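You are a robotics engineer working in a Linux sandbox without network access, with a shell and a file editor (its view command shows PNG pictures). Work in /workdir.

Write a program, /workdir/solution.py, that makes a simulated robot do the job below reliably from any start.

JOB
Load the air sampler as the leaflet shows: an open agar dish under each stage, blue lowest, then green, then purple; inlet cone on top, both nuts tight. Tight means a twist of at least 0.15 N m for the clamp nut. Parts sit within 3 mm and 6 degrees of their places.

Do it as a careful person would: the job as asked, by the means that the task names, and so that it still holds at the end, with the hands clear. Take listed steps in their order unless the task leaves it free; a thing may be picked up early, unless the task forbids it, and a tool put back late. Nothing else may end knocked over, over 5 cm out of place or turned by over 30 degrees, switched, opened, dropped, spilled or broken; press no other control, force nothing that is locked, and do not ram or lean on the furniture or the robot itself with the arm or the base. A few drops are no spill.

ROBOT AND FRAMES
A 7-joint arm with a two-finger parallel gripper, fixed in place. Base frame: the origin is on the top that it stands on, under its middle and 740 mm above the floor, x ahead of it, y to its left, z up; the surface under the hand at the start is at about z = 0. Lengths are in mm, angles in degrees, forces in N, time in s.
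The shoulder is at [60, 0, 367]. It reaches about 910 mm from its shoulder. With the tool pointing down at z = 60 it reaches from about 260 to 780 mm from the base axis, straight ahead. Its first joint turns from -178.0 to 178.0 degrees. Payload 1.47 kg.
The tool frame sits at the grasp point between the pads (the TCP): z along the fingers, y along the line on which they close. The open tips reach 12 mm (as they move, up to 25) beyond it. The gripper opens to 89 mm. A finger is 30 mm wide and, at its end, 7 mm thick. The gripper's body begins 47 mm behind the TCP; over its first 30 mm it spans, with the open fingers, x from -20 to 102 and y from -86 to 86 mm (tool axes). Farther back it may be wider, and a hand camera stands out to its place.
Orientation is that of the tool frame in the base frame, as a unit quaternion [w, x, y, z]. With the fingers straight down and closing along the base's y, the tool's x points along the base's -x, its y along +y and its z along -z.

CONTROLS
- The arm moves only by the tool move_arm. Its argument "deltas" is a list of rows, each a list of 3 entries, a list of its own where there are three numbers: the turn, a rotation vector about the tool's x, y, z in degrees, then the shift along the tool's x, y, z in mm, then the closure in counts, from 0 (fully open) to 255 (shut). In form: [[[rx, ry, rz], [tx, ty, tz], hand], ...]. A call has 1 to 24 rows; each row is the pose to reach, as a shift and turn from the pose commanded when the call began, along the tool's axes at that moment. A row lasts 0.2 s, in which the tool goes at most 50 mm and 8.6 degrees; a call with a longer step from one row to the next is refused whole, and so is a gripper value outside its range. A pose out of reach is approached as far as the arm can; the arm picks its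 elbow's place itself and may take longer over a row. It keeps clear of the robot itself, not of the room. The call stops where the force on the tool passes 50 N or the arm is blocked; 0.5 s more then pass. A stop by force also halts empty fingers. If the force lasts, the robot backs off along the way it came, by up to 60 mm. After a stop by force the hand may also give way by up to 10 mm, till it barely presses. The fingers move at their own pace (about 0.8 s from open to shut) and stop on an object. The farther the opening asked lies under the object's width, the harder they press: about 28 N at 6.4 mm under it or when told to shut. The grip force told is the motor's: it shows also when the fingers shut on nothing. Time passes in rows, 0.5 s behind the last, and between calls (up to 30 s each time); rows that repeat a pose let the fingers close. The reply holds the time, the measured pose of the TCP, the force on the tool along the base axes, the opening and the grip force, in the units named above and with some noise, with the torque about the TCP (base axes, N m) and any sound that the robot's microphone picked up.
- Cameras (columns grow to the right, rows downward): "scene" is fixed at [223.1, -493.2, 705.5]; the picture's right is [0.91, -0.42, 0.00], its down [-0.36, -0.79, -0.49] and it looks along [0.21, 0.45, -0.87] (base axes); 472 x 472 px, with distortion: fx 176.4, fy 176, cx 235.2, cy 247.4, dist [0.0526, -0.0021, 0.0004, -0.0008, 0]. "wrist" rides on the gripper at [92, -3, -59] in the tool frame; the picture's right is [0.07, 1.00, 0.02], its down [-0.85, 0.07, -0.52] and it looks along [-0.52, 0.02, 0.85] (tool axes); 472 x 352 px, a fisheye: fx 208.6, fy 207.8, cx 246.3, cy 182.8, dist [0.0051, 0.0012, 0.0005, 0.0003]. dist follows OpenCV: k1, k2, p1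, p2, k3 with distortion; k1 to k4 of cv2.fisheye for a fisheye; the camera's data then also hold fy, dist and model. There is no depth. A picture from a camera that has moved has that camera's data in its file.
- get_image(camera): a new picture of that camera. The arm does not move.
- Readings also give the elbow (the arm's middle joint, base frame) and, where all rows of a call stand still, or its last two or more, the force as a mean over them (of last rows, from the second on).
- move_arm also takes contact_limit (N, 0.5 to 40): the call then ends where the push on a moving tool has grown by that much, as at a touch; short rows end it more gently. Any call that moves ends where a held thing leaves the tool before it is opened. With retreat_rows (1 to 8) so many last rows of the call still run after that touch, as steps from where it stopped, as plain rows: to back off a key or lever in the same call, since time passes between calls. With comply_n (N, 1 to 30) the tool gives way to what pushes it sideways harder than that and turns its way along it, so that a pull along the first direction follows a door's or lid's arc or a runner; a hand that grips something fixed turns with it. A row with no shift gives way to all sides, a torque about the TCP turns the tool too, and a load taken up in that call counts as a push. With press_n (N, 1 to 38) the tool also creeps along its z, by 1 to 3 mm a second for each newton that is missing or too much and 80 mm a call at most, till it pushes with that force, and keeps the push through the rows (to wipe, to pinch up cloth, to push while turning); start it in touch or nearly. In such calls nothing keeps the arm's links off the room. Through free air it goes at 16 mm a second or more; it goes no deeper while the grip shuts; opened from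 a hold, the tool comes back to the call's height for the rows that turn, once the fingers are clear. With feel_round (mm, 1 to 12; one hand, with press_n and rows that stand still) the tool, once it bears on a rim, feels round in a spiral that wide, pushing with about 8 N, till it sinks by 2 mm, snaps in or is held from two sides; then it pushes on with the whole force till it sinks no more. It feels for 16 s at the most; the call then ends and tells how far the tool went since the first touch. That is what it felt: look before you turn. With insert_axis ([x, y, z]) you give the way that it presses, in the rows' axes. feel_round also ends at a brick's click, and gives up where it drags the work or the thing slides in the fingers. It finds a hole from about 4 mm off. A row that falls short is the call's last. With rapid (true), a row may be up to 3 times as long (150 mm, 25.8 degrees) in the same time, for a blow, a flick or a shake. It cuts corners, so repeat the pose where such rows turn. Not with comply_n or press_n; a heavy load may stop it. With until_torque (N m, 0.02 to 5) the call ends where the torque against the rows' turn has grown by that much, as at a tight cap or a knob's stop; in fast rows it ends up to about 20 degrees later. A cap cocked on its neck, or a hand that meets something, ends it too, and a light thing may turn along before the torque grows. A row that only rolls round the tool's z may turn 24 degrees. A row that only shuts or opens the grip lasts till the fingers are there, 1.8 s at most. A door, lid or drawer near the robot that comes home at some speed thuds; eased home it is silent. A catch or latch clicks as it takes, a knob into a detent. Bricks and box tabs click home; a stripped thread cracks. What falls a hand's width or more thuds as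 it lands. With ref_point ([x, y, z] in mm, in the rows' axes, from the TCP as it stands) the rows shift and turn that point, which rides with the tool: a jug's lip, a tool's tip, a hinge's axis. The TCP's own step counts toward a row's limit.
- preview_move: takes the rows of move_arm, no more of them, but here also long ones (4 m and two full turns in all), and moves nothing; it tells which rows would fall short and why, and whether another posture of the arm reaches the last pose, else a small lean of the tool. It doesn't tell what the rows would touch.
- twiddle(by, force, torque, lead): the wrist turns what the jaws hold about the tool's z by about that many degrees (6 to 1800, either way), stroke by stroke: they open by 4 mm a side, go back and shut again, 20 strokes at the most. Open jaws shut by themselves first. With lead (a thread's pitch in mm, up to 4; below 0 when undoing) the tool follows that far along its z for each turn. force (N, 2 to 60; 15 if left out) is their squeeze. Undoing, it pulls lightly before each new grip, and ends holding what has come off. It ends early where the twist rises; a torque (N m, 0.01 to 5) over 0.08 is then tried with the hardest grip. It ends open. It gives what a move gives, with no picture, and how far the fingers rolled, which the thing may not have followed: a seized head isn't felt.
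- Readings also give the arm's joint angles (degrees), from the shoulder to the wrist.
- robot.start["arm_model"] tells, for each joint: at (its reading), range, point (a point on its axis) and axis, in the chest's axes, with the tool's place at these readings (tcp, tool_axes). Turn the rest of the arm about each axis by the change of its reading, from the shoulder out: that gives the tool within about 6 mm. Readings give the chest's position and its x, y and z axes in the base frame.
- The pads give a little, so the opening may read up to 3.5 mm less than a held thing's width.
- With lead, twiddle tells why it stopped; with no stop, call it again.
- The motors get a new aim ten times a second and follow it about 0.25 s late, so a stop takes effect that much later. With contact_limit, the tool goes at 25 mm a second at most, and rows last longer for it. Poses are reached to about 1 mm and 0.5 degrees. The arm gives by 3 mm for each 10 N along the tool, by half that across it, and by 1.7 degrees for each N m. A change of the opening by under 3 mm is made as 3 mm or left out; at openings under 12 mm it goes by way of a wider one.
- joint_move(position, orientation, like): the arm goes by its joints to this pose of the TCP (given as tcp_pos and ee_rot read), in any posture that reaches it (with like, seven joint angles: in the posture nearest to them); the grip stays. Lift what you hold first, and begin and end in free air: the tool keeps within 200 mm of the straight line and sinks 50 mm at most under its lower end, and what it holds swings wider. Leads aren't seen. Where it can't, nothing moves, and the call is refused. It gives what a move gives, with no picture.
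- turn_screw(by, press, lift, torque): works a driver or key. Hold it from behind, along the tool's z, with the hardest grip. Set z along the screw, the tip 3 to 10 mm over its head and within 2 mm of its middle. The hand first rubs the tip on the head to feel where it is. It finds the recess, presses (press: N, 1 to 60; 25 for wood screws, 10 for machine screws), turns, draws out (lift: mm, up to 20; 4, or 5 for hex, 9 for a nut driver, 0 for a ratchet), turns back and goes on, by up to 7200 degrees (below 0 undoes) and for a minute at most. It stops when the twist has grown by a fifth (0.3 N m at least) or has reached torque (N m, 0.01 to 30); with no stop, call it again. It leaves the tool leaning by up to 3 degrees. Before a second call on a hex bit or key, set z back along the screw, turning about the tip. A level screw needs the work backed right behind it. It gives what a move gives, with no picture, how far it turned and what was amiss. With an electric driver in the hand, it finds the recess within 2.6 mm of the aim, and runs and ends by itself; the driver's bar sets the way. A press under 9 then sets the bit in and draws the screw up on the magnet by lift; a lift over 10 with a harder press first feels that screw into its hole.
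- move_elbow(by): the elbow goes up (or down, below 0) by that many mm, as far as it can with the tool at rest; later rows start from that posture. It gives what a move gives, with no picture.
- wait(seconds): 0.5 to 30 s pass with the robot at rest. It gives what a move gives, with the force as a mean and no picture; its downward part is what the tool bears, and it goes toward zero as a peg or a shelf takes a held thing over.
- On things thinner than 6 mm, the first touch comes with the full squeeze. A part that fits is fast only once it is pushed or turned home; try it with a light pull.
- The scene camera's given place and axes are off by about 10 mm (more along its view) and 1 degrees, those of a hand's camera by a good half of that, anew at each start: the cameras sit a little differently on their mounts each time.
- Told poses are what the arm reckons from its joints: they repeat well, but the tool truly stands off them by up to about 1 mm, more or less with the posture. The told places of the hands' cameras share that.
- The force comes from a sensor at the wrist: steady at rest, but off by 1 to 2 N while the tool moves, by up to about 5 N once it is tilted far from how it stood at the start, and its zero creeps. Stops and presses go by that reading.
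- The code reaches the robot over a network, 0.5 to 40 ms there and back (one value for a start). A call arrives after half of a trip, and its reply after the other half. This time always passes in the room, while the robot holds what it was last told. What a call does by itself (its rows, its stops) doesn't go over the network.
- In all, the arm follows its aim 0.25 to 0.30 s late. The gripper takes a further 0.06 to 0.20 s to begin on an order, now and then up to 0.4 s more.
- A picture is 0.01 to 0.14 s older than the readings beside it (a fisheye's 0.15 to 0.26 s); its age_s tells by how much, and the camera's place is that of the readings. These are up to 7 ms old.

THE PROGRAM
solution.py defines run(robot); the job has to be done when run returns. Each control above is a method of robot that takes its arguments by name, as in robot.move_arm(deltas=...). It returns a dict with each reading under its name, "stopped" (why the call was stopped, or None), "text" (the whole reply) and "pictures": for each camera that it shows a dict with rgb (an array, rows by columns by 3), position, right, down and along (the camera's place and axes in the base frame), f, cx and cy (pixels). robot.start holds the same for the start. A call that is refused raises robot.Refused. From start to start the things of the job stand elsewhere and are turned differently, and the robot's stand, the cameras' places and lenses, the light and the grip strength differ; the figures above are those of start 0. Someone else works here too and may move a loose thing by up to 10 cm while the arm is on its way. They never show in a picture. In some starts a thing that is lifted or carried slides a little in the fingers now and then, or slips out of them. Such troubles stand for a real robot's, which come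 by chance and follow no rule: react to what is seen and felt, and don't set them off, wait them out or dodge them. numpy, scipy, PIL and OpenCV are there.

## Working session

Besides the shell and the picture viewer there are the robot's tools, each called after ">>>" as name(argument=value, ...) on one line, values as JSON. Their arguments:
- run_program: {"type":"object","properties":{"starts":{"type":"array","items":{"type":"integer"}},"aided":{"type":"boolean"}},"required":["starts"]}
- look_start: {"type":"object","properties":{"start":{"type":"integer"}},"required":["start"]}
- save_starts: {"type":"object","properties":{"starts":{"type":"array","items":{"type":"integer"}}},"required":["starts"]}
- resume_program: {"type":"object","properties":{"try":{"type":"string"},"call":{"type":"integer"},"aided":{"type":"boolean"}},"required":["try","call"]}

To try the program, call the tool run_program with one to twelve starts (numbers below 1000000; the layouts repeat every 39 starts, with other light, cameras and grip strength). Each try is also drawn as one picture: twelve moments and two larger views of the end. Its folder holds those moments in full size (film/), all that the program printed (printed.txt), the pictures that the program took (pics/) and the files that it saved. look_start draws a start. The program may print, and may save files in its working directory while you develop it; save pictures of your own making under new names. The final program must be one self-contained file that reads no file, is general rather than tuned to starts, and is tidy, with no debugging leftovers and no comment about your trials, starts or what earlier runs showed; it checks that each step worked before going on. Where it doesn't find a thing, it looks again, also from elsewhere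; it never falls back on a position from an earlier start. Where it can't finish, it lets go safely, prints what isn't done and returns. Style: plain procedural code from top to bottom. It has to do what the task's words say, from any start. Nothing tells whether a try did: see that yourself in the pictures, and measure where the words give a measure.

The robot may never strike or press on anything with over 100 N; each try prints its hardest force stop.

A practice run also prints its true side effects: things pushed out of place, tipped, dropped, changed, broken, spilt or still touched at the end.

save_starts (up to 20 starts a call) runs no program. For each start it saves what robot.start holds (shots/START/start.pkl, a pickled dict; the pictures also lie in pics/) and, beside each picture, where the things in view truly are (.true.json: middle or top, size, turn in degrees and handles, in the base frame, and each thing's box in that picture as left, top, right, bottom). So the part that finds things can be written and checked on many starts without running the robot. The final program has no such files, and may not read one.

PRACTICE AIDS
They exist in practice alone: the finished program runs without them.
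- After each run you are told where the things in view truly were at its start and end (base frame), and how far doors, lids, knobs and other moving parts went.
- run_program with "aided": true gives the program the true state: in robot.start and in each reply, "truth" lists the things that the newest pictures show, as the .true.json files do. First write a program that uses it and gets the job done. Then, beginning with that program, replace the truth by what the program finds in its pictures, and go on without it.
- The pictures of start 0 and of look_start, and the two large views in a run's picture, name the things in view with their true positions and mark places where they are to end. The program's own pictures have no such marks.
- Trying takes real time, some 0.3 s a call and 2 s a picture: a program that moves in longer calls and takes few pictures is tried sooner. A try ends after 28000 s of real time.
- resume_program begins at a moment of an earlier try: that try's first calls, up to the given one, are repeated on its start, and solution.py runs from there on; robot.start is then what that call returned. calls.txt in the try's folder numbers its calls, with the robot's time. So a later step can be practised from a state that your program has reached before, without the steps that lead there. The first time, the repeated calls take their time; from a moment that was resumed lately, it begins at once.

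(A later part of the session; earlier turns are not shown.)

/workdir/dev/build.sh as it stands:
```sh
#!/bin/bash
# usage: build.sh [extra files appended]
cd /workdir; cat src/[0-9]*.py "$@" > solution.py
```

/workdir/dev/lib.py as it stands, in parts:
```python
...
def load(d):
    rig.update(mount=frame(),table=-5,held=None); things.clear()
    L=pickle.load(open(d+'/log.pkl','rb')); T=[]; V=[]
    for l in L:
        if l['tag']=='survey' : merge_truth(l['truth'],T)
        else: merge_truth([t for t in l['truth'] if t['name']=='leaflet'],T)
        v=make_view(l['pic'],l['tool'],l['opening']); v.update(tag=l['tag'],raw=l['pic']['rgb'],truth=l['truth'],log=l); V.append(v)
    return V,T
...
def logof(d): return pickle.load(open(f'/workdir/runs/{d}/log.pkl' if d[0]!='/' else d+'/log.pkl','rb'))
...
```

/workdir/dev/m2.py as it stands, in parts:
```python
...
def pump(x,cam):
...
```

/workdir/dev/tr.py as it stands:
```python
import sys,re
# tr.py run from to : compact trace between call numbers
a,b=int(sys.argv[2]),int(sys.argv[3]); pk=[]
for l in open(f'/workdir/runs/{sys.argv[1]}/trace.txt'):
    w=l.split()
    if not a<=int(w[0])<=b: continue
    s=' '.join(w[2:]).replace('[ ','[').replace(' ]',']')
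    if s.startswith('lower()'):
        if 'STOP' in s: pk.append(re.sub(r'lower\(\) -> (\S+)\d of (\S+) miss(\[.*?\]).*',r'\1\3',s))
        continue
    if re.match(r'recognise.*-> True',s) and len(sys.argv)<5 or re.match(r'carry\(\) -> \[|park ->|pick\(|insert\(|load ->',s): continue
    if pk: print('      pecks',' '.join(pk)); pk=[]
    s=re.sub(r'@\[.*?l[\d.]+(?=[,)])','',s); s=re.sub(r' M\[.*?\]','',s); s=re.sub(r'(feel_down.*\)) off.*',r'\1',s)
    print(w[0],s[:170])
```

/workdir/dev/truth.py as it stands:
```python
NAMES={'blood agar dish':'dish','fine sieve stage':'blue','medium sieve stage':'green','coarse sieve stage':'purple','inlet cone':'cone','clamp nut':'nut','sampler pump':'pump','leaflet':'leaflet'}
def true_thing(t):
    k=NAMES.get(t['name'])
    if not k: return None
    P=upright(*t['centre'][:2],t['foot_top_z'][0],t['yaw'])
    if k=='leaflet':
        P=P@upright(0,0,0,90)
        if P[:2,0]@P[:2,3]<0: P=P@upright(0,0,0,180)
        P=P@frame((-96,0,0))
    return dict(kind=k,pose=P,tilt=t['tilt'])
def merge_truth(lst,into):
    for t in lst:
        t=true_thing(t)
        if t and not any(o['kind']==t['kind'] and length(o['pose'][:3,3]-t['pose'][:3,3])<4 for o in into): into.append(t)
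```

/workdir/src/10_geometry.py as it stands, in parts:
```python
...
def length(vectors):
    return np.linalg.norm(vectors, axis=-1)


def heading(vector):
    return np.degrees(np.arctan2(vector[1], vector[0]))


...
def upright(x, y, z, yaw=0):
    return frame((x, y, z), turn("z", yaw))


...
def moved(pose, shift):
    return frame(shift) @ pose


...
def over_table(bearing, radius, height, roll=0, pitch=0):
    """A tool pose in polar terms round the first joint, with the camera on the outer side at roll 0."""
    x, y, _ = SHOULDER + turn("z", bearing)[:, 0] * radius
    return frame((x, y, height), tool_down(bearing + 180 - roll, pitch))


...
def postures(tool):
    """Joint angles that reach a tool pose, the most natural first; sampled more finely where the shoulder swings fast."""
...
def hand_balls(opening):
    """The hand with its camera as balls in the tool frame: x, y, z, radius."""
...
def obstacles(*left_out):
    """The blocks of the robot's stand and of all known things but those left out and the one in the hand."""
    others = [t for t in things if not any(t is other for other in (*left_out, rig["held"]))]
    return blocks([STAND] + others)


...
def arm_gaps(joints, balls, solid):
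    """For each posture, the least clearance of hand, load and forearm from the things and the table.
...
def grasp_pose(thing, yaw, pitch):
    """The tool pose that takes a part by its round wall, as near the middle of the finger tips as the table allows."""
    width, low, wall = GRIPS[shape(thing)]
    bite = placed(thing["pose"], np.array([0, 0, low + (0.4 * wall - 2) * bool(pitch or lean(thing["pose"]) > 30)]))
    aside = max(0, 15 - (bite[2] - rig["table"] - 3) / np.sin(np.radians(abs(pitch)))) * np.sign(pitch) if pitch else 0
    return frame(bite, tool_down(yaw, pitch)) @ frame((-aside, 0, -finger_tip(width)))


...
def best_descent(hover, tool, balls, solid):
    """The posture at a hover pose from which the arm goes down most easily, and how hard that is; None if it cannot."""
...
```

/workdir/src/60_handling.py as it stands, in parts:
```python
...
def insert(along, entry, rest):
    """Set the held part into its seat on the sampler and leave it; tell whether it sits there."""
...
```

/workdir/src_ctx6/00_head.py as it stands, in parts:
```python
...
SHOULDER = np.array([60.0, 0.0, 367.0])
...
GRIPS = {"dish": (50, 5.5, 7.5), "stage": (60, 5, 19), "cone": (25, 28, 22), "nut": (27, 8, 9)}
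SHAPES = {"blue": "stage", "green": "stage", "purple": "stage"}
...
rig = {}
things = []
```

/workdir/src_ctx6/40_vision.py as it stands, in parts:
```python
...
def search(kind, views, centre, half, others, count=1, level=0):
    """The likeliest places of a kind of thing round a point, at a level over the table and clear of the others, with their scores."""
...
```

```bash
cd /workdir/dev && cat > /tmp/a.py <<'EOF'
import sys; sys.path.insert(0,'/workdir/dev')
from lib import *
seen={}
for d in sorted(glob.glob('/workdir/runs/0[123]*')):
    s=int(d.split('start')[1])
    if not os.path.exists(d+'/trace.txt'): continue
    m=re.search(r'measure_pump\(\) -> True pump@\[(.*?)\] y(\S+)',open(d+'/trace.txt').read())
    if m: seen.setdefault(s%39,{})[s]=[*map(float,m[1].split()),float(m[2])]
for k,v in sorted(seen.items()):
    if len(v)>1: print(v)
def why(P,kind,seat,a,top):
    things[:]=[dict(kind='pump',pose=P)]; rig.update(table=P[2,3],held=None)
    for b in (0,180):
        t=grasp_pose(dict(kind=kind,pose=P@seat),heading(P[:3,0])+a+b,0); h=moved(t,(0,0,rig['table']+top-t[2,3])); balls=hand_balls(GRIPS[SHAPES.get(kind,kind)][0]+11); solid=obstacles()
        low, high = postures(t), postures(h)[:24]
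        if not len(low) or not len(high): print('  none',len(low),len(high),end=''); continue
        low = low[np.abs(high[:, None] - low).max(-1).argmin(1)]
        print('  high %.1f low %.1f'%(arm_gaps(high,balls,solid).max(),arm_gaps(low,balls[:0],solid).max()),end='')
    print()
for dz in(-14,-5,5):
  for dx in (-10,0,10):
    print(12,dz,dx,end=''); why(upright(280+dx,10,dz,106),'blue',upright(0,0,62),0,205)
for dz in(-14,-5,5):
  for dx in (-10,0,10):
    print(30,dz,dx,end=''); why(upright(344+dx,301+dx,dz,83),'nut',upright(-50,0,145),0,232)
EOF
python3 /tmp/a.py
```

```text
{2: [319.6, -302.5, -8.4, 53.9], 41: [320.0, -302.4, -1.8, 54.1]}
{3: [431.4, 29.2, -8.2, 44.6], 42: [431.6, 28.3, -2.2, 44.4]}
{5: [460.6, 16.7, -6.1, 42.6], 44: [460.4, 16.7, -9.5, 42.5], 83: [461.8, 16.9, -3.6, 42.5]}
{6: [371.0, 58.3, -2.3, 140.2], 84: [370.7, 59.0, -4.8, 140.5]}
{7: [375.7, 275.5, -9.4, 100.8], 85: [375.6, 275.3, -10.5, 101.0]}
{8: [419.2, 147.5, -0.7, 143.1], 47: [372.2, 7.1, -6.5, 98.3]}
{9: [287.3, -192.1, -8.1, 35.3], 87: [355.8, 165.2, -6.6, 80.3]}
{10: [361.9, 278.9, -3.5, 91.0], 88: [327.5, -311.7, -4.8, 1.0]}
{11: [410.1, 160.5, -4.1, 103.1], 89: [410.3, 161.3, -2.2, 103.4]}
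{12: [280.1, 9.7, -3.7, 105.7], 90: [279.0, 9.2, -3.3, 105.8]}
{13: [524.7, -150.0, -8.9, 27.4], 91: [524.0, -148.9, -9.9, 27.6]}
12 -14 -10  none 0 24  none 0 24
12 -14 0  high 30.4 low 33.9  high 30.4 low 33.9
12 -14 10  high 39.0 low 34.4  high 39.0 low 34.4
12 -5 -10  none 0 24  none 0 24
12 -5 0  high 32.2 low 29.2  high 32.2 low 29.2
12 -5 10  high 42.0 low 30.5  high 42.0 low 30.5
12 5 -10  none 0 24  none 0 24
12 5 0  high 37.0 low 25.1  high 37.0 low 25.1
12 5 10  high 44.4 low 34.8  high 44.4 low 34.8
30 -14 -10  high 54.6 low 126.0  high 54.6 low 126.0
30 -14 0  high 54.6 low 134.6  high 54.6 low 134.6
30 -14 10  high 54.6 low 143.9  high 54.6 low 143.9
30 -5 -10  high 54.6 low 127.0  high 54.6 low 127.0
30 -5 0  high 54.6 low 135.7  high 54.6 low 135.7
30 -5 10  high 54.6 low 144.6  high 54.6 low 144.6
30 5 -10  high 54.6 low 128.2  high 54.6 low 128.2
30 5 0  high 54.6 low 137.5  high 54.6 low 137.5
30 5 10  high 54.6 low 145.8  high 54.6 low 145.8
```

```bash
cd /workdir/dev && cat > /tmp/a.py <<'EOF'
import sys; sys.path.insert(0,'/workdir/dev')
from lib import *
st=pickle.load(open('/workdir/shots/0/start.pkl','rb'))
am=st['arm_model']; print([j['range'] for j in (am['joints'] if 'joints' in am else am)])
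def why(P,kind,seat,a,top):
    things[:]=[dict(kind='pump',pose=P)]; rig.update(table=P[2,3],held=None); out=[]
    for b in (0,180):
        t=grasp_pose(dict(kind=kind,pose=P@seat),heading(P[:3,0])+a+b,0); h=moved(t,(0,0,rig['table']+top-t[2,3])); balls=hand_balls(GRIPS[SHAPES.get(kind,kind)][0]+11); solid=obstacles()
        low, high = postures(t), postures(h)
        out.append((len(low),len(high),best_descent(h,t,balls,solid) is not None,low[:1].round(),high[:1].round()))
    return out
rng=np.random.default_rng(1); n=0
for k in range(300):
    j=rng.uniform(-1,1,4)*(14,14,8,3)
    o=why(upright(344+j[0],301+j[1],-5+j[2],83+j[3]),'nut',upright(-50,0,145),0,232)
    if not any(x[2] for x in o):
        n+=1
        if n<4: print(j,o)
print(n)
for z in (-20,20,45,70,130,200,235):
    print(z,next(r for r in range(150,300,2) if len(postures(over_table(0,r,z,90)))),postures(over_table(0,next(r for r in range(150,300,2) if len(postures(over_table(0,r,z,90)))),z,90))[0].round())
EOF
python3 /tmp/a.py
```

```text
Traceback (most recent call last):
  File "/tmp/a.py", line 4, in <module>
    am=st['arm_model']; print([j['range'] for j in (am['joints'] if 'joints' in am else am)])
                               ~^^^^^^^^^
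TypeError: string indices must be integers, not 'str'
```

```bash
cd /workdir/dev && sed -i "s/^am=.*/print(re.findall(r\"'range': (\\\\[.*?\\\\])\",str(st['arm_model'])))/" /tmp/a.py && python3 /tmp/a.py
```

```text
['[[-175.0, 175.0]']
0
-20 150 [-11.  47.  11. 176.  12. -43.  78.]
20 150 [-52.  55.  53. 176.  56. -53.  34.]
45 152 [-64.  62.  66. 176.  68. -60.  22.]
70 190 [ 85.   6. -61. 176.  74.   5.  40.]
130 210 [ 45. -44. -68. 176. -64.  46. 130.]
200 172 [  56. -107.  -63.  176.  -64.  109.  142.]
235 150 [  49. -101.  -45.  176.  -46.  103.  136.]
```

```bash
cd /workdir/dev && python3 - <<'EOF'
import pickle,re
st=pickle.load(open('/workdir/shots/0/start.pkl','rb'))
s=str(st['arm_model']); i=s.index("'range'"); print(s[i:i+160])
EOF
cat > /tmp/b.py <<'EOF'
exec(open('/tmp/a.py').read().split('rng=np')[0])
rng=np.random.default_rng(2); n=0; N=0
for k in range(1500):
    b,r=rng.uniform(-60,65),rng.uniform(215,560); p=over_table(b,r,0)[:3,3]
    P=upright(p[0],p[1],rng.uniform(-12,2),rng.uniform(0,180)); q=(P@upright(-50,0,0))[:2,3]
    if length(q-SHOULDER[:2])<215: continue
    o=why(P,'nut',upright(-50,0,145),0,232); N+=1
    if not any(x[2] for x in o):
        n+=1
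        if n<5: print(q,length(q-SHOULDER[:2]),o)
print(n,N)
EOF
python3 /tmp/b.py
```

```text
'range': [[-175.0, 175.0], [-116.0, 118.0], [-175.0, 175.0], [-3.0, 181.0], [-175.0, 175.0], [-95.0, 178.0], [-175.0, 175.0]], 'point': [[60.0, 0.0, 0.0], [60.0
['[[-175.0, 175.0]']
0 1430
```

```bash
cd /workdir && dev/build.sh dev/truth.py dev/trace.py && python3 -c "import solution"
```

```text
(no output)
```

>>> run_program(starts=[90,92,93,94,95,96,97,98,99,100,101,102], aided=true)

```text
start 90: the program ran to its end; ended at 1322 s after 667 calls; force stops 0; side effects: none; picture: runs/039_start90/film.png
truly, at the start (base frame, mm): blood agar dish middle [373.0, 221.0, 4.0], turned -113.0 degrees; fine sieve stage middle [159.0, -225.0, 9.0], turned -117.0 degrees; blood agar dish middle [72.0, 297.0, 4.0], turned 78.0 degrees; medium sieve stage middle [396.0, 117.0, 9.0], turned -66.0 degrees; blood agar dish middle [252.0, 458.0, 4.0], turned -42.0 degrees; coarse sieve stage middle [314.0, -317.0, 9.0], turned -10.0 degrees; inlet cone middle [318.0, -140.0, 22.0], turned 58.0 degrees; clamp nut middle [154.0, 153.0, 6.0], turned 131.0 degrees; clamp nut middle [300.0, 403.0, 6.0], turned -39.0 degrees; leaflet middle [555.0, 36.0, 130.0], turned -90.0 degrees; sampler pump middle [280.0, 9.0, 76.0], turned -74.0 degrees
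truly, at the end (base frame, mm): fine sieve stage middle [280.0, 10.0, 71.0], turned -75.0 degrees; medium sieve stage middle [280.0, 8.0, 95.0], turned 106.0 degrees; coarse sieve stage middle [280.0, 9.0, 119.0], turned -75.0 degrees; inlet cone middle [280.0, 9.0, 156.0], turned 106.0 degrees; clamp nut middle [293.0, -39.0, 150.0], turned -6.0 degrees; clamp nut middle [266.0, 57.0, 150.0], turned 7.0 degrees; sampler pump middle [280.0, 9.0, 76.0], turned -75.0 degrees; leaflet middle [555.0, 36.0, 130.0], turned -90.0 degrees

start 92: the program ran to its end; ended at 973 s after 460 calls; force stops 0; side effects: none; picture: runs/039_start92/film.png
truly, at the start (base frame, mm): blood agar dish middle [397.0, 269.0, 6.0], turned -50.0 degrees; fine sieve stage middle [397.0, -70.0, 12.0], turned 7.0 degrees; blood agar dish middle [337.0, 374.0, 6.0], turned 147.0 degrees; medium sieve stage middle [211.0, -57.0, 12.0], turned 167.0 degrees; blood agar dish middle [557.0, 373.0, 6.0], turned -56.0 degrees; coarse sieve stage middle [184.0, -277.0, 12.0], turned -20.0 degrees; inlet cone middle [369.0, -222.0, 25.0], turned 156.0 degrees; clamp nut middle [224.0, 264.0, 8.0], turned -79.0 degrees; clamp nut middle [352.0, 442.0, 8.0], turned -20.0 degrees; reagent jar cap middle [584.0, 675.0, 97.0], turned -28.0 degrees
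truly, at the end (base frame, mm): fine sieve stage middle [334.0, 99.0, 74.0], turned -80.0 degrees; medium sieve stage middle [334.0, 99.0, 98.0], turned -80.0 degrees; coarse sieve stage middle [334.0, 99.0, 122.0], turned -80.0 degrees; inlet cone middle [334.0, 99.0, 158.0], turned -79.0 degrees; clamp nut middle [325.0, 148.0, 152.0], turned -74.0 degrees; clamp nut middle [342.0, 50.0, 152.0], turned 145.0 degrees; sampler pump middle [334.0, 99.0, 78.0], turned -80.0 degrees; leaflet middle [589.0, 90.0, 132.0], turned -86.0 degrees

start 93: the program ran to its end; ended at 1141 s after 606 calls; force stops 0; side effects: none; picture: runs/039_start93/film.png
truly, at the start (base frame, mm): blood agar dish middle [227.0, 144.0, 2.0], turned 115.0 degrees; fine sieve stage middle [186.0, -105.0, 7.0], turned 131.0 degrees; blood agar dish middle [354.0, 417.0, 2.0], turned -149.0 degrees; medium sieve stage middle [311.0, -363.0, 7.0], turned -30.0 degrees; blood agar dish middle [128.0, 303.0, 2.0], turned -177.0 degrees; coarse sieve stage middle [388.0, -199.0, 7.0], turned 111.0 degrees; inlet cone middle [485.0, -352.0, 20.0], turned -123.0 degrees; clamp nut middle [291.0, 319.0, 4.0], turned 107.0 degrees; clamp nut middle [304.0, 205.0, 4.0], turned 101.0 degrees; leaflet middle [590.0, 77.0, 128.0], turned -84.0 degrees; sampler pump middle [354.0, 2.0, 74.0], turned -88.0 degrees
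truly, at the end (base frame, mm): fine sieve stage middle [354.0, 2.0, 69.0], turned -89.0 degrees; medium sieve stage middle [354.0, 2.0, 93.0], turned 91.0 degrees; coarse sieve stage middle [354.0, 2.0, 117.0], turned 91.0 degrees; inlet cone middle [354.0, 2.0, 154.0], turned -89.0 degrees; clamp nut middle [354.0, -48.0, 148.0], turned -68.0 degrees; clamp nut middle [352.0, 52.0, 148.0], turned 142.0 degrees; sampler pump middle [353.0, 2.0, 74.0], turned -89.0 degrees; leaflet middle [590.0, 77.0, 128.0], turned -84.0 degrees

start 94: the program ran to its end; ended at 943 s after 442 calls; force stops 0; side effects: none; picture: runs/039_start94/film.png
truly, at the start (base frame, mm): blood agar dish middle [405.0, 204.0, 1.0], turned -13.0 degrees; fine sieve stage middle [243.0, -186.0, 6.0], turned 71.0 degrees; blood agar dish middle [457.0, 528.0, 1.0], turned 81.0 degrees; medium sieve stage middle [277.0, -396.0, 6.0], turned -143.0 degrees; blood agar dish middle [309.0, 313.0, 1.0], turned -89.0 degrees; coarse sieve stage middle [508.0, -170.0, 6.0], turned 91.0 degrees; inlet cone middle [376.0, -241.0, 19.0], turned -77.0 degrees; clamp nut middle [235.0, 268.0, 3.0], turned -78.0 degrees; clamp nut middle [188.0, 344.0, 3.0], turned 176.0 degrees; leaflet middle [592.0, 172.0, 127.0], turned -78.0 degrees; sampler pump middle [375.0, 24.0, 72.0], turned -55.0 degrees
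truly, at the end (base frame, mm): fine sieve stage middle [375.0, 24.0, 68.0], turned 125.0 degrees; medium sieve stage middle [374.0, 25.0, 92.0], turned -55.0 degrees; coarse sieve stage middle [374.0, 25.0, 116.0], turned 125.0 degrees; inlet cone middle [374.0, 24.0, 153.0], turned -55.0 degrees; clamp nut middle [345.0, 65.0, 147.0], turned -180.0 degrees; clamp nut middle [403.0, -16.0, 146.0], turned 6.0 degrees; sampler pump middle [374.0, 24.0, 72.0], turned -55.0 degrees; leaflet middle [592.0, 172.0, 127.0], turned -78.0 degrees

start 95: the program ran to its end; ended at 953 s after 457 calls; force stops 0; side effects: none; picture: runs/039_start95/film.png
truly, at the start (base frame, mm): blood agar dish middle [343.0, 198.0, -2.0], turned -145.0 degrees; fine sieve stage middle [102.0, -198.0, 3.0], turned -155.0 degrees; blood agar dish middle [253.0, 494.0, -2.0], turned 144.0 degrees; medium sieve stage middle [47.0, -334.0, 3.0], turned 16.0 degrees; blood agar dish middle [356.0, 283.0, -2.0], turned 19.0 degrees; coarse sieve stage middle [243.0, -321.0, 3.0], turned 131.0 degrees; inlet cone middle [401.0, -149.0, 16.0], turned 79.0 degrees; clamp nut middle [451.0, 336.0, 0.0], turned 17.0 degrees; clamp nut middle [198.0, 266.0, 0.0], turned -30.0 degrees; reagent jar cap middle [623.0, 612.0, 89.0], turned -95.0 degrees
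truly, at the end (base frame, mm): fine sieve stage middle [305.0, -18.0, 65.0], turned 90.0 degrees; medium sieve stage middle [305.0, -18.0, 89.0], turned 90.0 degrees; coarse sieve stage middle [305.0, -17.0, 113.0], turned 90.0 degrees; inlet cone middle [304.0, -18.0, 150.0], turned 90.0 degrees; clamp nut middle [305.0, -68.0, 144.0], turned -155.0 degrees; clamp nut middle [304.0, 32.0, 144.0], turned -17.0 degrees; sampler pump middle [305.0, -18.0, 69.0], turned -90.0 degrees; leaflet middle [562.0, -52.0, 124.0], turned -95.0 degrees

start 96: the program ran to its end; ended at 1061 s after 492 calls; force stops 0; side effects: none; picture: runs/039_start96/film.png
truly, at the start (base frame, mm): blood agar dish middle [538.0, 3.0, 3.0], turned 22.0 degrees; fine sieve stage middle [330.0, -249.0, 8.0], turned 36.0 degrees; blood agar dish middle [598.0, 241.0, 3.0], turned -150.0 degrees; medium sieve stage middle [287.0, -145.0, 8.0], turned 94.0 degrees; blood agar dish middle [577.0, 434.0, 3.0], turned -102.0 degrees; coarse sieve stage middle [53.0, -212.0, 8.0], turned 178.0 degrees; inlet cone middle [191.0, -282.0, 21.0], turned -132.0 degrees; clamp nut middle [775.0, 143.0, 5.0], turned 126.0 degrees; clamp nut middle [556.0, 178.0, 5.0], turned -82.0 degrees; leaflet middle [605.0, -215.0, 129.0], turned -129.0 degrees; sampler pump middle [407.0, -32.0, 74.0], turned -170.0 degrees
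truly, at the end (base frame, mm): fine sieve stage middle [407.0, -31.0, 70.0], turned 11.0 degrees; medium sieve stage middle [408.0, -31.0, 94.0], turned -169.0 degrees; coarse sieve stage middle [408.0, -31.0, 118.0], turned 10.0 degrees; inlet cone middle [407.0, -32.0, 155.0], turned 10.0 degrees; clamp nut middle [358.0, -41.0, 148.0], turned 46.0 degrees; clamp nut middle [456.0, -22.0, 148.0], turned -115.0 degrees; sampler pump middle [407.0, -31.0, 74.0], turned -169.0 degrees; leaflet middle [605.0, -215.0, 129.0], turned -129.0 degrees

start 97: the program ran to its end; ended at 925 s after 442 calls; force stops 0; side effects: none; picture: runs/039_start97/film.png
truly, at the start (base frame, mm): blood agar dish middle [276.0, 297.0, 6.0], turned 62.0 degrees; fine sieve stage middle [74.0, -402.0, 12.0], turned 172.0 degrees; blood agar dish middle [521.0, 264.0, 6.0], turned 111.0 degrees; medium sieve stage middle [353.0, -250.0, 12.0], turned -144.0 degrees; blood agar dish middle [414.0, 217.0, 6.0], turned -13.0 degrees; coarse sieve stage middle [150.0, -128.0, 12.0], turned -76.0 degrees; inlet cone middle [334.0, -391.0, 25.0], turned 174.0 degrees; clamp nut middle [378.0, 302.0, 8.0], turned -107.0 degrees; clamp nut middle [310.0, 125.0, 8.0], turned -139.0 degrees; leaflet middle [584.0, -31.0, 133.0], turned -96.0 degrees; sampler pump middle [376.0, -46.0, 78.0], turned -118.0 degrees
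truly, at the end (base frame, mm): fine sieve stage middle [376.0, -46.0, 74.0], turned -117.0 degrees; medium sieve stage middle [376.0, -46.0, 98.0], turned -117.0 degrees; coarse sieve stage middle [375.0, -45.0, 122.0], turned 63.0 degrees; inlet cone middle [376.0, -46.0, 159.0], turned -117.0 degrees; clamp nut middle [353.0, -90.0, 152.0], turned 164.0 degrees; clamp nut middle [398.0, -1.0, 152.0], turned -109.0 degrees; sampler pump middle [376.0, -46.0, 78.0], turned -117.0 degrees; leaflet middle [584.0, -31.0, 133.0], turned -96.0 degrees

start 98: the program ran to its end; ended at 1051 s after 475 calls; force stops 0; side effects: none; picture: runs/039_start98/film.png
truly, at the start (base frame, mm): blood agar dish middle [283.0, 35.0, 5.0], turned -43.0 degrees; fine sieve stage middle [62.0, -202.0, 10.0], turned -167.0 degrees; blood agar dish middle [381.0, -14.0, 5.0], turned -95.0 degrees; medium sieve stage middle [371.0, -112.0, 10.0], turned 92.0 degrees; blood agar dish middle [376.0, 218.0, 5.0], turned -71.0 degrees; coarse sieve stage middle [249.0, -347.0, 10.0], turned -117.0 degrees; inlet cone middle [130.0, -430.0, 23.0], turned 50.0 degrees; clamp nut middle [468.0, 162.0, 7.0], turned 179.0 degrees; clamp nut middle [407.0, 68.0, 7.0], turned -11.0 degrees; reagent jar cap middle [658.0, 413.0, 96.0], turned -112.0 degrees; reagent jar middle [658.0, 413.0, 50.0], turned -112.0 degrees
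truly, at the end (base frame, mm): fine sieve stage middle [260.0, -130.0, 72.0], turned -100.0 degrees; medium sieve stage middle [261.0, -129.0, 96.0], turned 80.0 degrees; coarse sieve stage middle [260.0, -129.0, 120.0], turned -100.0 degrees; inlet cone middle [260.0, -129.0, 157.0], turned 80.0 degrees; clamp nut middle [251.0, -178.0, 151.0], turned 7.0 degrees; clamp nut middle [268.0, -80.0, 151.0], turned -128.0 degrees; sampler pump middle [260.0, -129.0, 77.0], turned -100.0 degrees; leaflet middle [567.0, -138.0, 131.0], turned -103.0 degrees

start 99: the program ran to its end; ended at 965 s after 450 calls; force stops 0; side effects: none; picture: runs/039_start99/film.png
truly, at the start (base frame, mm): blood agar dish middle [452.0, 135.0, 2.0], turned -34.0 degrees; fine sieve stage middle [166.0, -120.0, 7.0], turned -67.0 degrees; blood agar dish middle [268.0, 420.0, 2.0], turned 39.0 degrees; medium sieve stage middle [139.0, -375.0, 7.0], turned -163.0 degrees; blood agar dish middle [291.0, 496.0, 2.0], turned -100.0 degrees; coarse sieve stage middle [354.0, -190.0, 7.0], turned -142.0 degrees; inlet cone middle [268.0, -343.0, 20.0], turned 141.0 degrees; clamp nut middle [435.0, 479.0, 4.0], turned -137.0 degrees; clamp nut middle [236.0, 155.0, 4.0], turned -12.0 degrees; leaflet middle [604.0, 70.0, 128.0], turned -90.0 degrees; sampler pump middle [332.0, 42.0, 73.0], turned -55.0 degrees
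truly, at the end (base frame, mm): fine sieve stage middle [332.0, 43.0, 69.0], turned -55.0 degrees; medium sieve stage middle [332.0, 43.0, 93.0], turned -55.0 degrees; coarse sieve stage middle [332.0, 42.0, 117.0], turned 125.0 degrees; inlet cone middle [332.0, 42.0, 154.0], turned 125.0 degrees; clamp nut middle [360.0, 1.0, 148.0], turned 70.0 degrees; clamp nut middle [303.0, 84.0, 148.0], turned -96.0 degrees; sampler pump middle [332.0, 42.0, 73.0], turned -55.0 degrees; leaflet middle [604.0, 70.0, 128.0], turned -90.0 degrees

start 100: the program ran to its end; ended at 956 s after 444 calls; force stops 0; side effects: none; picture: runs/039_start100/film.png
truly, at the start (base frame, mm): blood agar dish middle [199.0, 281.0, -1.0], turned 102.0 degrees; fine sieve stage middle [142.0, -405.0, 5.0], turned -162.0 degrees; blood agar dish middle [452.0, 278.0, -1.0], turned -33.0 degrees; medium sieve stage middle [419.0, -64.0, 5.0], turned -92.0 degrees; blood agar dish middle [440.0, 128.0, -1.0], turned -57.0 degrees; coarse sieve stage middle [239.0, -262.0, 5.0], turned 64.0 degrees; inlet cone middle [351.0, -392.0, 18.0], turned 49.0 degrees; clamp nut middle [319.0, 218.0, 1.0], turned -116.0 degrees; clamp nut middle [326.0, 120.0, 1.0], turned 135.0 degrees; leaflet middle [613.0, -69.0, 125.0], turned -97.0 degrees; sampler pump middle [308.0, -51.0, 71.0], turned -97.0 degrees
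truly, at the end (base frame, mm): fine sieve stage middle [308.0, -51.0, 67.0], turned -97.0 degrees; medium sieve stage middle [309.0, -51.0, 90.0], turned 83.0 degrees; coarse sieve stage middle [308.0, -51.0, 114.0], turned 83.0 degrees; inlet cone middle [308.0, -51.0, 151.0], turned 83.0 degrees; clamp nut middle [302.0, -100.0, 145.0], turned 61.0 degrees; clamp nut middle [314.0, -1.0, 145.0], turned 168.0 degrees; sampler pump middle [308.0, -51.0, 71.0], turned -97.0 degrees; leaflet middle [613.0, -69.0, 125.0], turned -97.0 degrees

start 101: the program ran to its end; ended at 906 s after 429 calls; force stops 0; side effects: none; picture: runs/039_start101/film.png
truly, at the start (base frame, mm): blood agar dish middle [591.0, -17.0, 3.0], turned -54.0 degrees; fine sieve stage middle [55.0, -332.0, 9.0], turned 139.0 degrees; blood agar dish middle [692.0, -117.0, 3.0], turned -44.0 degrees; medium sieve stage middle [329.0, -244.0, 9.0], turned 147.0 degrees; blood agar dish middle [548.0, -231.0, 3.0], turned 25.0 degrees; coarse sieve stage middle [285.0, 33.0, 9.0], turned -122.0 degrees; inlet cone middle [350.0, -421.0, 22.0], turned -86.0 degrees; clamp nut middle [626.0, 42.0, 5.0], turned 99.0 degrees; clamp nut middle [610.0, 140.0, 5.0], turned -173.0 degrees; sampler pump middle [460.0, -151.0, 75.0], turned -150.0 degrees
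truly, at the end (base frame, mm): fine sieve stage middle [460.0, -152.0, 71.0], turned -150.0 degrees; medium sieve stage middle [460.0, -152.0, 94.0], turned -150.0 degrees; coarse sieve stage middle [460.0, -151.0, 118.0], turned -150.0 degrees; inlet cone middle [460.0, -152.0, 155.0], turned 30.0 degrees; clamp nut middle [503.0, -127.0, 149.0], turned 96.0 degrees; clamp nut middle [417.0, -177.0, 149.0], turned 94.0 degrees; sampler pump middle [460.0, -152.0, 75.0], turned -150.0 degrees; leaflet middle [626.0, -365.0, 129.0], turned -149.0 degrees

start 102: the program ran to its end; ended at 964 s after 436 calls; force stops 0; side effects: none; picture: runs/039_start102/film.png
truly, at the start (base frame, mm): blood agar dish middle [283.0, 190.0, 3.0], turned 65.0 degrees; fine sieve stage middle [185.0, -321.0, 9.0], turned 84.0 degrees; blood agar dish middle [262.0, 350.0, 3.0], turned 1.0 degrees; medium sieve stage middle [190.0, -125.0, 9.0], turned -153.0 degrees; blood agar dish middle [360.0, 252.0, 3.0], turned 133.0 degrees; coarse sieve stage middle [432.0, -126.0, 9.0], turned 109.0 degrees; inlet cone middle [494.0, -277.0, 22.0], turned 4.0 degrees; clamp nut middle [441.0, 105.0, 5.0], turned 99.0 degrees; clamp nut middle [127.0, 290.0, 5.0], turned 93.0 degrees; sampler pump middle [352.0, 10.0, 75.0], turned -76.0 degrees; reagent jar cap middle [490.0, 641.0, 94.0], turned -24.0 degrees
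truly, at the end (base frame, mm): fine sieve stage middle [352.0, 10.0, 71.0], turned 104.0 degrees; medium sieve stage middle [351.0, 10.0, 95.0], turned 104.0 degrees; coarse sieve stage middle [353.0, 11.0, 119.0], turned 104.0 degrees; inlet cone middle [353.0, 10.0, 156.0], turned 104.0 degrees; clamp nut middle [340.0, 59.0, 149.0], turned 46.0 degrees; clamp nut middle [364.0, -38.0, 149.0], turned -129.0 degrees; sampler pump middle [352.0, 10.0, 75.0], turned -76.0 degrees; leaflet middle [654.0, 56.0, 129.0], turned -77.0 degrees
```

```bash
cd /workdir/dev && python3 summ.py 039 4
```

```text
039_start90 T di:1, bl:0,2, di:2, gr:0,1,s!i!PCF1,1, di:1, pu:1,2, co:1, nu:Pg!p!FPF1, nu:PFP1, 0.68/0.22 0.42/0.22 0.00/0.22 0.12/0.22s! t1321.6
      425 646.9 ! move_arm stopped in row 5: the held thing left the tool; the commanded pose is now the measured one [248.0, 223.6, 106.1] op 18.4 g 0.1
      457 694.8 !REFUSED joint_move it found no way there; nothing moved
      478 723.0 !TRUE TILT clamp nut [304.0, 210.0, 10.0] 90
      481 727.3 !TRUE TILT clamp nut [304.0, 210.0, 10.0] 90
039_start92 T di:1, bl:0,1, di:1, gr:P0,1, di:1, pu:0,1, co:1, nu:5X,1, nu:1, 0.62/0.22 0.46/0.22 0.00/0.22 0.00/0.22 t973.1
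039_start93 T di:1, bl:P0,1, di:1, gr:0,2, di:5X,8X,12X,i!PF1, pu:0,1, co:1, nu:2, nu:1, 0.78/0.22 0.57/0.22 0.00/0.22 0.03/0.22 t1141.5
      55 91.9 !REFUSED joint_move it found no way there; nothing moved
039_start94 T di:g!p!1, bl:0,1, di:1, gr:0,1, di:1, pu:1,1, co:1, nu:5, nu:1, 0.64/0.22 0.34/0.22 0.00/0.22 0.00/0.22 t942.6
039_start95 T di:1, bl:P0,1, di:1, gr:0,3, di:1, pu:0,4, co:2, nu:1, nu:1, 0.62/0.22 0.47/0.22 0.00/0.22 0.00/0.22 t952.5
039_start96 T di:1, bl:1,1, di:1, gr:0,1, di:1, pu:P0,1, co:1, nu:1, nu:P1, 0.62/0.22 0.48/0.22 0.36/0.22 0.00/0.22 0.36/0.22 0.03/0.22 0.00/0.22 t1061.0
039_start97 T di:1, bl:0,1, di:1, gr:0,1, di:1, pu:P0,1, co:1, nu:1, nu:1, 0.64/0.22 0.56/0.22 0.00/0.22 0.00/0.22 t924.5
039_start98 T di:1, bl:P0,1, di:1, gr:P0,1, di:1, pu:0,1, co:3, nu:3, nu:4, 0.60/0.22 0.48/0.22 0.00/0.22 0.22/0.22 t1051.3
039_start99 T di:1, bl:P1,1, di:1, gr:1,1, di:1, pu:0,1, co:1, nu:1, nu:1, 0.64/0.22 0.40/0.22 0.00/0.22 0.05/0.22 t965.1
039_start100 T di:1, bl:1,1, di:1, gr:P0,1, di:1, pu:1,2, co:1, nu:1, nu:2, 0.66/0.22 0.56/0.22 0.00/0.22 0.00/0.22 t955.8
039_start101 T di:1, bl:0,1, di:1, gr:0,1, di:1, pu:1,1, co:1, nu:4, nu:1, 0.66/0.22 0.46/0.22 0.00/0.22 0.00/0.22 t906.4
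039_start102 T di:1, bl:0,1, di:1, gr:P0,1, di:1, pu:0,1, co:1, nu:1, nu:1, 0.68/0.22 0.32/0.22 0.00/0.22 0.00/0.22 t964.3
```

```bash
cd /workdir/dev && cat ../runs/039_start*/printed.txt | head; grep -n "load(" ../runs/039_start93/trace.txt | head -8; python3 tr.py 039_start93 238 390 | cut -c1-260 | head -50
```

```text
6:  52   87.1 load(dish, 0, 62, 58)
31:  94  141.9 load(blue, 0, 149, 62)
69: 155  230.6 load(dish, 0, 86, 82)
90: 187  270.6 load(green, 0, 149, 86)
119: 227  328.4 load(dish, 0, 110, 106)
258: 415  568.0 load(purple, 0, 149, 110)
281: 449  619.9 load(cone, 0, 156, 134)
302: 481  667.3 load(nut, 50, 156, 150)
240 grip(dish) -> True op48.7 F[-0.3, 0.4, -0.5] g16.8
240 pick -> way cost25 lean180 direct=True
242 see_in_hand(view45) -> True [0.1 0.4 28.8] swing[0. 0.1] like0.78 ERR[0.2 -0.7 -0.1] yaw-0.0 tilt0
247 see_in_hand(view46) -> True [-0.6 0.2 26.5] swing[4.4 0.1] like0.51 ERR[-0.4 0.1 2.4] yaw-0.0 tilt0
247 pump_in_place(view46) -> True off[-0.31, 0.25, -0.27] like0.59 ERR[-0.5 0.2 -0.1] yaw-0.5 tilt0
      pecks 2.9[-0. 0.3] 2.8[1.2 -1.1] 2.7[-0.8 0.6] 2.6[0.2 -0.6] 2.7[0.5 -0.1]
268 feel_down() -> False (4, -3, 2.0, 5)
271 see_in_hand(view47) -> True [-0.9 0.3 26.9] swing[6.6 0.1] like0.75 ERR[-0.5 -0. 1.3] yaw-0.0 tilt0
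271 pump_in_place(view47) -> True off[-0.23, -0.28, -0.31] like0.70 ERR[0.1 0.3 -0.1] yaw-0.6 tilt0
      pecks 2.5[0.1 0.4] 2.4[0.8 -0.8] 2.5[-1.2 0.3] 2.3[-0.8 -0.8] 2.6[-0.3 0.9] 2.3[1.4 0.] 2.4[0.4 -1.1] 2.2[-1. 0.6]
300 feel_down() -> False (4, -3, 2.0, 8)
303 see_in_hand(view48) -> True [-1.1 0.1 26.7] swing[8.1 -0.1] like0.79 ERR[-0.6 0.2 1.8] yaw-0.0 tilt1
303 pump_in_place(view48) -> True off[-0.18, -0.41, -0.41] like0.70 ERR[0.2 0.4 -0.1] yaw-0.7 tilt0
      pecks 2.6[0. -0.3] 2.5[-0.8 1.2] 5.3[1.4 -0.3] 2.5[1.1 0.8] 2.9[0.6 -2.1] 2.6[-1.7 -0.7] 2.7[-1.2 0.3] 2.6[0.8 -0.9] 2.9[-0.7 0.8] 2.6[1.2 -0.8] 2.8[0.1 0.6] 2.6[-0.3 -1.]
347 feel_down() -> False (4, -3, 2.0, 12)
348 insert -> False
348 park()
353 see_in_hand(view49) -> True [-0.9 0.1 27.4] swing[6.5 -0.1] like0.87 ERR[-0.4 -0.6 1.5] yaw-0.0 tilt1
      pecks 1.2[0. 0.2]
371 measure_pump() -> True pump@[353.7 2.7 -4.8] y91.6 l0.0 ERR[-0.3 0.7 0.2] yaw-0.4 tilt0 mount[0.26, 2.42, -10.48, -0.31, 0.64, 0.45] table-4.8
371 find_again(dish)
384 see_how_it_lies(dish, [3]) -> 0.83 [238.6 -227.7 -4.8] y-109.7 l0.0 ERR[-0.4 0.3 0.2] yaw-0.0 tilt0
384 find_again -> None
384 grasps(dish) -> [35]
```

```bash
cd /workdir/dev && grep -A4 "tighten(" ../runs/039_start96/trace.txt | grep "twiddle" | cut -c1-330; python3 tr.py 039_start90 150 260 | cut -c1-200 | head -50; tail -12 ../runs/039_start90/trace.txt | cut -c1-250
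```

```text
 424  863.9     ! twiddle fingers rolled: 222.0 | strokes: 4 | stopped: the twist at the wrist rose to the torque asked for [357.6, -40.7, 173.6] op 41.0 g 0.1
 433  900.0     ! twiddle fingers rolled: 172.0 | strokes: 4 | stopped: the twist at the wrist rose to the torque asked for [455.8, -22.5, 172.7] op 39.2 g 0.0
 442  934.5     ! twiddle fingers rolled: 128.0 | strokes: 3 | stopped: the twist at the wrist rose to the torque asked for [357.5, -40.3, 172.7] op 40.3 g 0.1
 452  962.6     ! twiddle fingers rolled: 1.0 | strokes: 2 | stopped: the twist at the wrist rose to the torque asked for [456.0, -22.5, 172.9] op 39.6 g 0.1
 461  983.7     ! twiddle fingers rolled: 128.0 | strokes: 3 | stopped: the twist at the wrist rose to the torque asked for [357.3, -40.2, 172.5] op 40.3 g 0.0
 471 1011.8     ! twiddle fingers rolled: 10.0 | strokes: 2 | stopped: the twist at the wrist rose to the torque asked for [455.5, -22.2, 173.5] op 39.6 g 0.0
 480 1033.0     ! twiddle fingers rolled: 1.0 | strokes: 2 | stopped: the twist at the wrist rose to the torque asked for [358.2, -40.4, 172.9] op 40.0 g 0.0
155 seated(dish, [0. 0. 82.] y140.0 l0.0, view32) -> True off[-0.2 0.2 -0. 0.7 -0.7 -0.] like0.83 ERR[-0.8 -0.9 -0.2] yaw-0.0 tilt0
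155 insert -> True
155 load(green, 0, 149, 86)
155 grasps(green) -> [21]
168 grip(green) -> True op59.9 F[0.0, 0.0, -0.8] g21.1
168 pick -> way cost35 lean180 direct=True
170 see_in_hand(view35) -> True [-0.1 0. 25.8] swing[0. -0.2] like0.74 ERR[-1.7 -0. -0.4] yaw-0.3 tilt0
175 see_in_hand(view36) -> True [-0.7 0.3 25.3] swing[0.3 -0.3] like0.77 ERR[-0.7 -0.9 0.5] yaw-0.3 tilt0
175 pump_in_place(view36) -> True off[0.25, 0.21, -0.41] like0.76 ERR[-1.1 0.3 -0.2] yaw-0.7 tilt0
179 feel_down() -> True (63, 44, 45.5, 5)
      pecks 3.1[0.6 0.]
182 feel_down() -> True (10, -3, 4, 7)
184 seated(green, [0. 0. 86.] y180.0 l0.0, view37) -> False off[-0.2 0.2 3.9 0.1 0.4 -0.1] like0.34 ERR[-0.3 -1. 3.] yaw0.7 tilt0
185 insert -> False
185 park()
190 see_in_hand(view38) -> True [-0.2 0.4 27.8] swing[0.2 -0.2] like0.70 ERR[-1.4 -1.6 -0.6] yaw-0.6 tilt0
      pecks 0.2[0.4 0.9]
208 measure_pump() -> True pump@[279. 9.2 -2.8] y105.7 l0.0 ERR[-1. 0.2 0.2] yaw-0.3 tilt0 mount[-0.11, -7.17, 3.0, -0.25, -0.13, -0.21] table-2.9
208 centre_dish([0. 0. 82.] y0.0 l0.0)
213 pump_in_place(view43) -> True off[0.0, 0.0, 0.25] like0.71 ERR[-1. 0.2 0.2] yaw-0.1 tilt0
215 reach_round(dish) -> True
225 pump_in_place(view44) -> True off[0.13, -0.29, -0.07] like0.61 ERR[-0.7 0.4 0.2] yaw-0.4 tilt0
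227 reach_round(dish) -> True
232 centre_dish -> None
232 find_again(green)
245 see_how_it_lies(green, [3]) -> 0.81 [283.6 216.4 -2.9] y-139.4 l0.0 ERR[-0.4 -0.6 0.1] yaw-0.4 tilt0
245 find_again -> None
245 grasps(green) -> [22]
258 grip(green) -> True op59.9 F[-0.2, 0.3, -1.4] g20.2
258 pick -> way cost33 lean180 direct=True
260 see_in_hand(view51) -> True [-0. 0.3 25.9] swing[-0.1 -0.5] like0.71 ERR[-0.9 -0.9 0.3] yaw-0.4 tilt0
 647 1279.7 tighten -> ['0.00', '0.22'] 
 647 1279.7 tighten(nut@[265.6  57.4 141.2] y20.7 l0.0)
 653 1286.5     pump_in_place(view118) -> True off[0.22, 0.73, -0.07] like0.73 ERR[-1.7  0.2  0.2] yaw0.6 tilt0
 654 1290.1   reach_round(nut) -> True 
 655 1290.1     ! twiddle fingers rolled: 43.0 | strokes: 2 | stopped: the twist at the wrist rose to the torque asked for [265.6, 57.1, 174.6] op 40.3 g 0.1
 655 1305.5   screw(9) -> ['0.12', '0.22'] 
 657 1307.6 tighten -> ['0.12', '0.22'] 
 666 1319.3 seated(cone@[279.1   9.2 131.2] y105.7 l0.0, [  0.   0. 134.] y-0.0 l0.0, view119) -> True off[ 0.2  0.4  0.2  0.2 -0.1 -0.2] like0.61 ERR[-0.9  0.2  0.2] yaw-0.3 tilt0
 666 1319.3 seated(nut@[292.6 -38.9 141.2] y-139.3 l0.0, [-50.   0. 144.] y115.0 l0.0, view119) -> False off[ 0.4 -0.4 -0.1 -1.2  0.3  0. ] like0.34 ERR[-0.4  0.1  0.2] yaw0.0 tilt0
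 666 1319.3 seated(nut@[292.6 -38.9 141.2] y-139.3 l0.0, [-50.   0. 144.] y115.0 l0.0, view120) -> True off[ 0.4  0.  -0.1  0.3  0.6 -0.1] like0.83 ERR[-0.4  0.1  0.2] yaw0.0 tilt0
 666 1319.3 seated(nut@[265.6  57.4 141.2] y20.7 l0.0, [ 50.   0. 144.] y-85.0 l0.0, view119) -> True off[ 0.1 -0.2 -0.1  0.5 -0.4 -0.1] like0.76 ERR[-0.4  0.4  0.2] yaw0.0 tilt0
 667 1321.6 END cpu 141 pictures 122
```

```bash
cd /workdir/dev && cat > n4.py <<'EOF'
from lib import *
for d in sys.argv[1:]:
    L=logof(d); print(d)
    for l in L:
        if 'tighten' in l['tag'] or l['tag']=='':
            ns=sorted([t for t in l['truth'] if t['name']=='clamp nut'],key=lambda t:t['centre'][0]+t['centre'][1])
            p=[t for t in l['truth'] if t['name']=='sampler pump']
            print(' ',l['call'],l['tag'],[(t['yaw'],t['foot_top_z'][0]) for t in ns],[(t['centre'],t['yaw']) for t in p])
EOF
python3 n4.py 039_start96 039_start98 039_start90; grep -h "twiddle" ../runs/039_start9[08]/trace.txt | cut -c1-150 | grep -v "asked$" | tail -12
```

```text
039_start96
  422 tighten [(-77.0, 140.0), (69.0, 140.0)] [([407.0, -31.0, 74.0], -169.0)]
  431 tighten [(47.0, 140.0), (70.0, 140.0)] [([407.0, -31.0, 74.0], -169.0)]
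  440 tighten [(47.0, 140.0), (-106.0, 140.0)] [([407.0, -31.0, 74.0], -169.0)]
  450 tighten [(46.0, 140.0), (-106.0, 140.0)] [([407.0, -31.0, 74.0], -169.0)]
  459 tighten [(46.0, 140.0), (-111.0, 140.0)] [([407.0, -31.0, 74.0], -169.0)]
  469 tighten [(46.0, 140.0), (-111.0, 140.0)] [([407.0, -31.0, 74.0], -169.0)]
  478 tighten [(46.0, 140.0), (-115.0, 140.0)] [([407.0, -31.0, 74.0], -169.0)]
  484  [(46.0, 140.0), (-115.0, 140.0)] [([407.0, -31.0, 74.0], -169.0)]
  488  [(46.0, 140.0), (-115.0, 140.0)] [([407.0, -31.0, 74.0], -169.0)]
  491  [(46.0, 140.0), (-115.0, 140.0)] [([407.0, -31.0, 74.0], -169.0)]
039_start98
  432 tighten [(-104.0, 143.0), (82.0, 143.0)] [([260.0, -129.0, 77.0], -100.0)]
  442 tighten [(7.0, 142.0), (83.0, 143.0)] [([260.0, -129.0, 77.0], -100.0)]
  451 tighten [(7.0, 142.0), (-65.0, 142.0)] [([260.0, -129.0, 77.0], -100.0)]
  461 tighten [(7.0, 142.0), (-65.0, 142.0)] [([260.0, -129.0, 77.0], -100.0)]
  467  [(7.0, 142.0), (-128.0, 142.0)] [([260.0, -129.0, 77.0], -100.0)]
  471  [(7.0, 142.0), (-128.0, 142.0)] [([260.0, -129.0, 77.0], -100.0)]
  474  [(7.0, 142.0), (-128.0, 142.0)] [([260.0, -129.0, 77.0], -100.0)]
039_start90
  623 tighten [(-118.0, 142.0), (170.0, 142.0)] [([280.0, 9.0, 76.0], -74.0)]
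  633 tighten [(-6.0, 141.0), (171.0, 142.0)] [([280.0, 9.0, 76.0], -74.0)]
  643 tighten [(-6.0, 141.0), (16.0, 141.0)] [([280.0, 9.0, 76.0], -74.0)]
  653 tighten [(-6.0, 141.0), (16.0, 141.0)] [([280.0, 9.0, 76.0], -75.0)]
  659  [(-6.0, 141.0), (7.0, 141.0)] [([280.0, 9.0, 76.0], -75.0)]
  663  [(-6.0, 141.0), (7.0, 141.0)] [([280.0, 9.0, 76.0], -75.0)]
  666  [(-6.0, 141.0), (7.0, 141.0)] [([280.0, 9.0, 76.0], -75.0)]
 645 1266.0     ! twiddle fingers rolled: 1.0 | strokes: 2 | stopped: the twist at the wrist rose to the torque asked for [292.2, -38.7, 174.0] op 38.
 655 1290.1     ! twiddle fingers rolled: 43.0 | strokes: 2 | stopped: the twist at the wrist rose to the torque asked for [265.6, 57.1, 174.6] op 40.
 378  557.5       ! twiddle fingers rolled: 880.0 | strokes: 6 [268.1, -79.8, 178.9] op 38.4 g 0.1
 379  622.4       ! twiddle fingers rolled: 883.0 | strokes: 6 [268.0, -79.4, 176.3] op 38.4 g 0.1
 380  698.9       ! twiddle fingers rolled: 113.0 | strokes: 2 [268.0, -79.3, 175.9] op 38.4 g 0.0
 420  759.0       ! twiddle fingers rolled: 940.0 | strokes: 6 [250.8, -178.9, 177.2] op 38.4 g 0.0
 421  819.2       ! twiddle fingers rolled: 900.0 | strokes: 6 [250.6, -177.7, 174.0] op 38.0 g 0.0
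 422  879.6       ! twiddle fingers rolled: 20.0 | strokes: 1 [250.4, -177.8, 174.2] op 37.6 g 0.1
 434  904.7     ! twiddle fingers rolled: 217.0 | strokes: 4 | stopped: the twist at the wrist rose to the torque asked for [250.5, -177.9, 174.5] op 
 444  940.9     ! twiddle fingers rolled: 173.0 | strokes: 3 | stopped: the twist at the wrist rose to the torque asked for [268.1, -79.9, 174.7] op 4
 453  979.4     ! twiddle fingers rolled: 1.0 | strokes: 2 | stopped: the twist at the wrist rose to the torque asked for [250.5, -177.6, 175.5] op 39
 463 1001.5     ! twiddle fingers rolled: 79.0 | strokes: 5 | stopped: the twist at the wrist rose to the torque asked for [267.9, -79.8, 175.5] op 40
```

```bash
cd /workdir/dev && cat > n5.py <<'EOF'
from lib import *
for d in sum([sorted(glob.glob(f'/workdir/runs/{p}_*')) for p in sys.argv[1:]],[]):
    if not os.path.exists(d+'/log.pkl'): continue
    L=logof(d); tr=open(d+'/trace.txt').read().split('\n'); out=[]
    idx=[i for i,l in enumerate(L) if 'tighten' in l['tag']]
    for i in idx:
        if i+1>=len(L): continue
        tw=[x for x in tr if 'twiddle' in x and L[i]['call']<int(x.split()[0])<L[i+1]['call']]
        if not tw: continue
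        p=L[i]['tool'][:2,3]
        def yaw(l):
            c=[t for t in l['truth'] if t['name']=='clamp nut' and length(np.array(t['centre'][:2])-p)<20]
            return c[0]['yaw'] if c else np.nan
        m=re.search(r'rolled: ([\d.-]+) \| strokes: (\d+)',tw[-1]); k='T' if 'torque asked' in tw[-1] else (re.search(r'at about ([\d.]+)',tw[-1]) or '??')[1]
        out.append(f"{float(m[1]):.0f}/{m[2]}{k}:{(yaw(L[i])-yaw(L[i+1])+20)%360-20:.0f}")
    print(d.split('/')[-1],*out)
EOF
python3 n5.py 025 038 039
```

```text
025_start1
025_start10 237/4T:244 183/3T:169 0/2T:0
025_start2
025_start23 249/4T:244 176/3T:189 46/2T:0 44/2T:5 37/2T:0
025_start3 238/4T:258 193/4T:185 11/2T:1
025_start34 223/4T:239 158/3T:183 0/2T:0
025_start35 225/3T:245 148/3T:169 1/2T:0
025_start36 212/3T:257 163/3T:184 1/2T:0
025_start37 227/4T:255 220/4T:183 10/2T:0
025_start38 234/4T:235 152/4T:196 0/2T:0
025_start4 242/4T:257 174/4T:151 11/2T:0
025_start5 232/4T:241 152/3T:179 0/2T:0
038_start1 211/3T:257 187/3T:156 11/2T:0
038_start2 273/5T:261 118/3T:159 10/2T:0
038_start23 235/4T:251 173/3T:186 21/2T:0
038_start35 240/3T:244 196/3T:181 0/2T:0
038_start83 265/4T:270 264/4T:252 10/2T:0
038_start84 254/4T:250 123/4T:147 17/2T:0
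038_start85 223/4T:240 191/3T:164 22/2T:0
038_start87 242/4T:247 106/30.20:163 43/2T:0
038_start88 236/4T:246 152/3T:163 1/2T:0
038_start89 270/4T:245 81/30.21:138
038_start90 245/4T:251 1/2T:3
038_start91 216/3T:232 197/3T:164 11/2T:0
039_start100 237/4T:251 203/4T:184 0/2T:0 1/2T:0
039_start101 236/4T:248 165/3T:158 1/2T:0 1/2T:14
039_start102 246/4T:254 115/4T:152 0/2T:-1 1/2T:9
039_start90 244/4T:248 152/4T:155 1/2T:0 43/2T:9
039_start92 225/3T:265 165/3T:173 1/2T:0 1/2T:0
039_start93 281/4T:251 207/3T:179 1/2T:0 11/2T:3
039_start94 229/4T:252 123/4T:163 1/2T:0 1/2T:22
039_start95 223/4T:245 170/3T:149 1/2T:1 1/2T:15
039_start96 222/4T:236 172/4T:176 128/3T:1 1/2T:5 128/3T:0 10/2T:4 1/2T:0
039_start97 231/3T:255 203/3T:174 1/2T:0 1/2T:1
039_start98 217/4T:249 173/3T:148 1/2T:0 79/5T:63
039_start99 231/4T:246 143/4T:152 1/2T:0 17/2T:28
```

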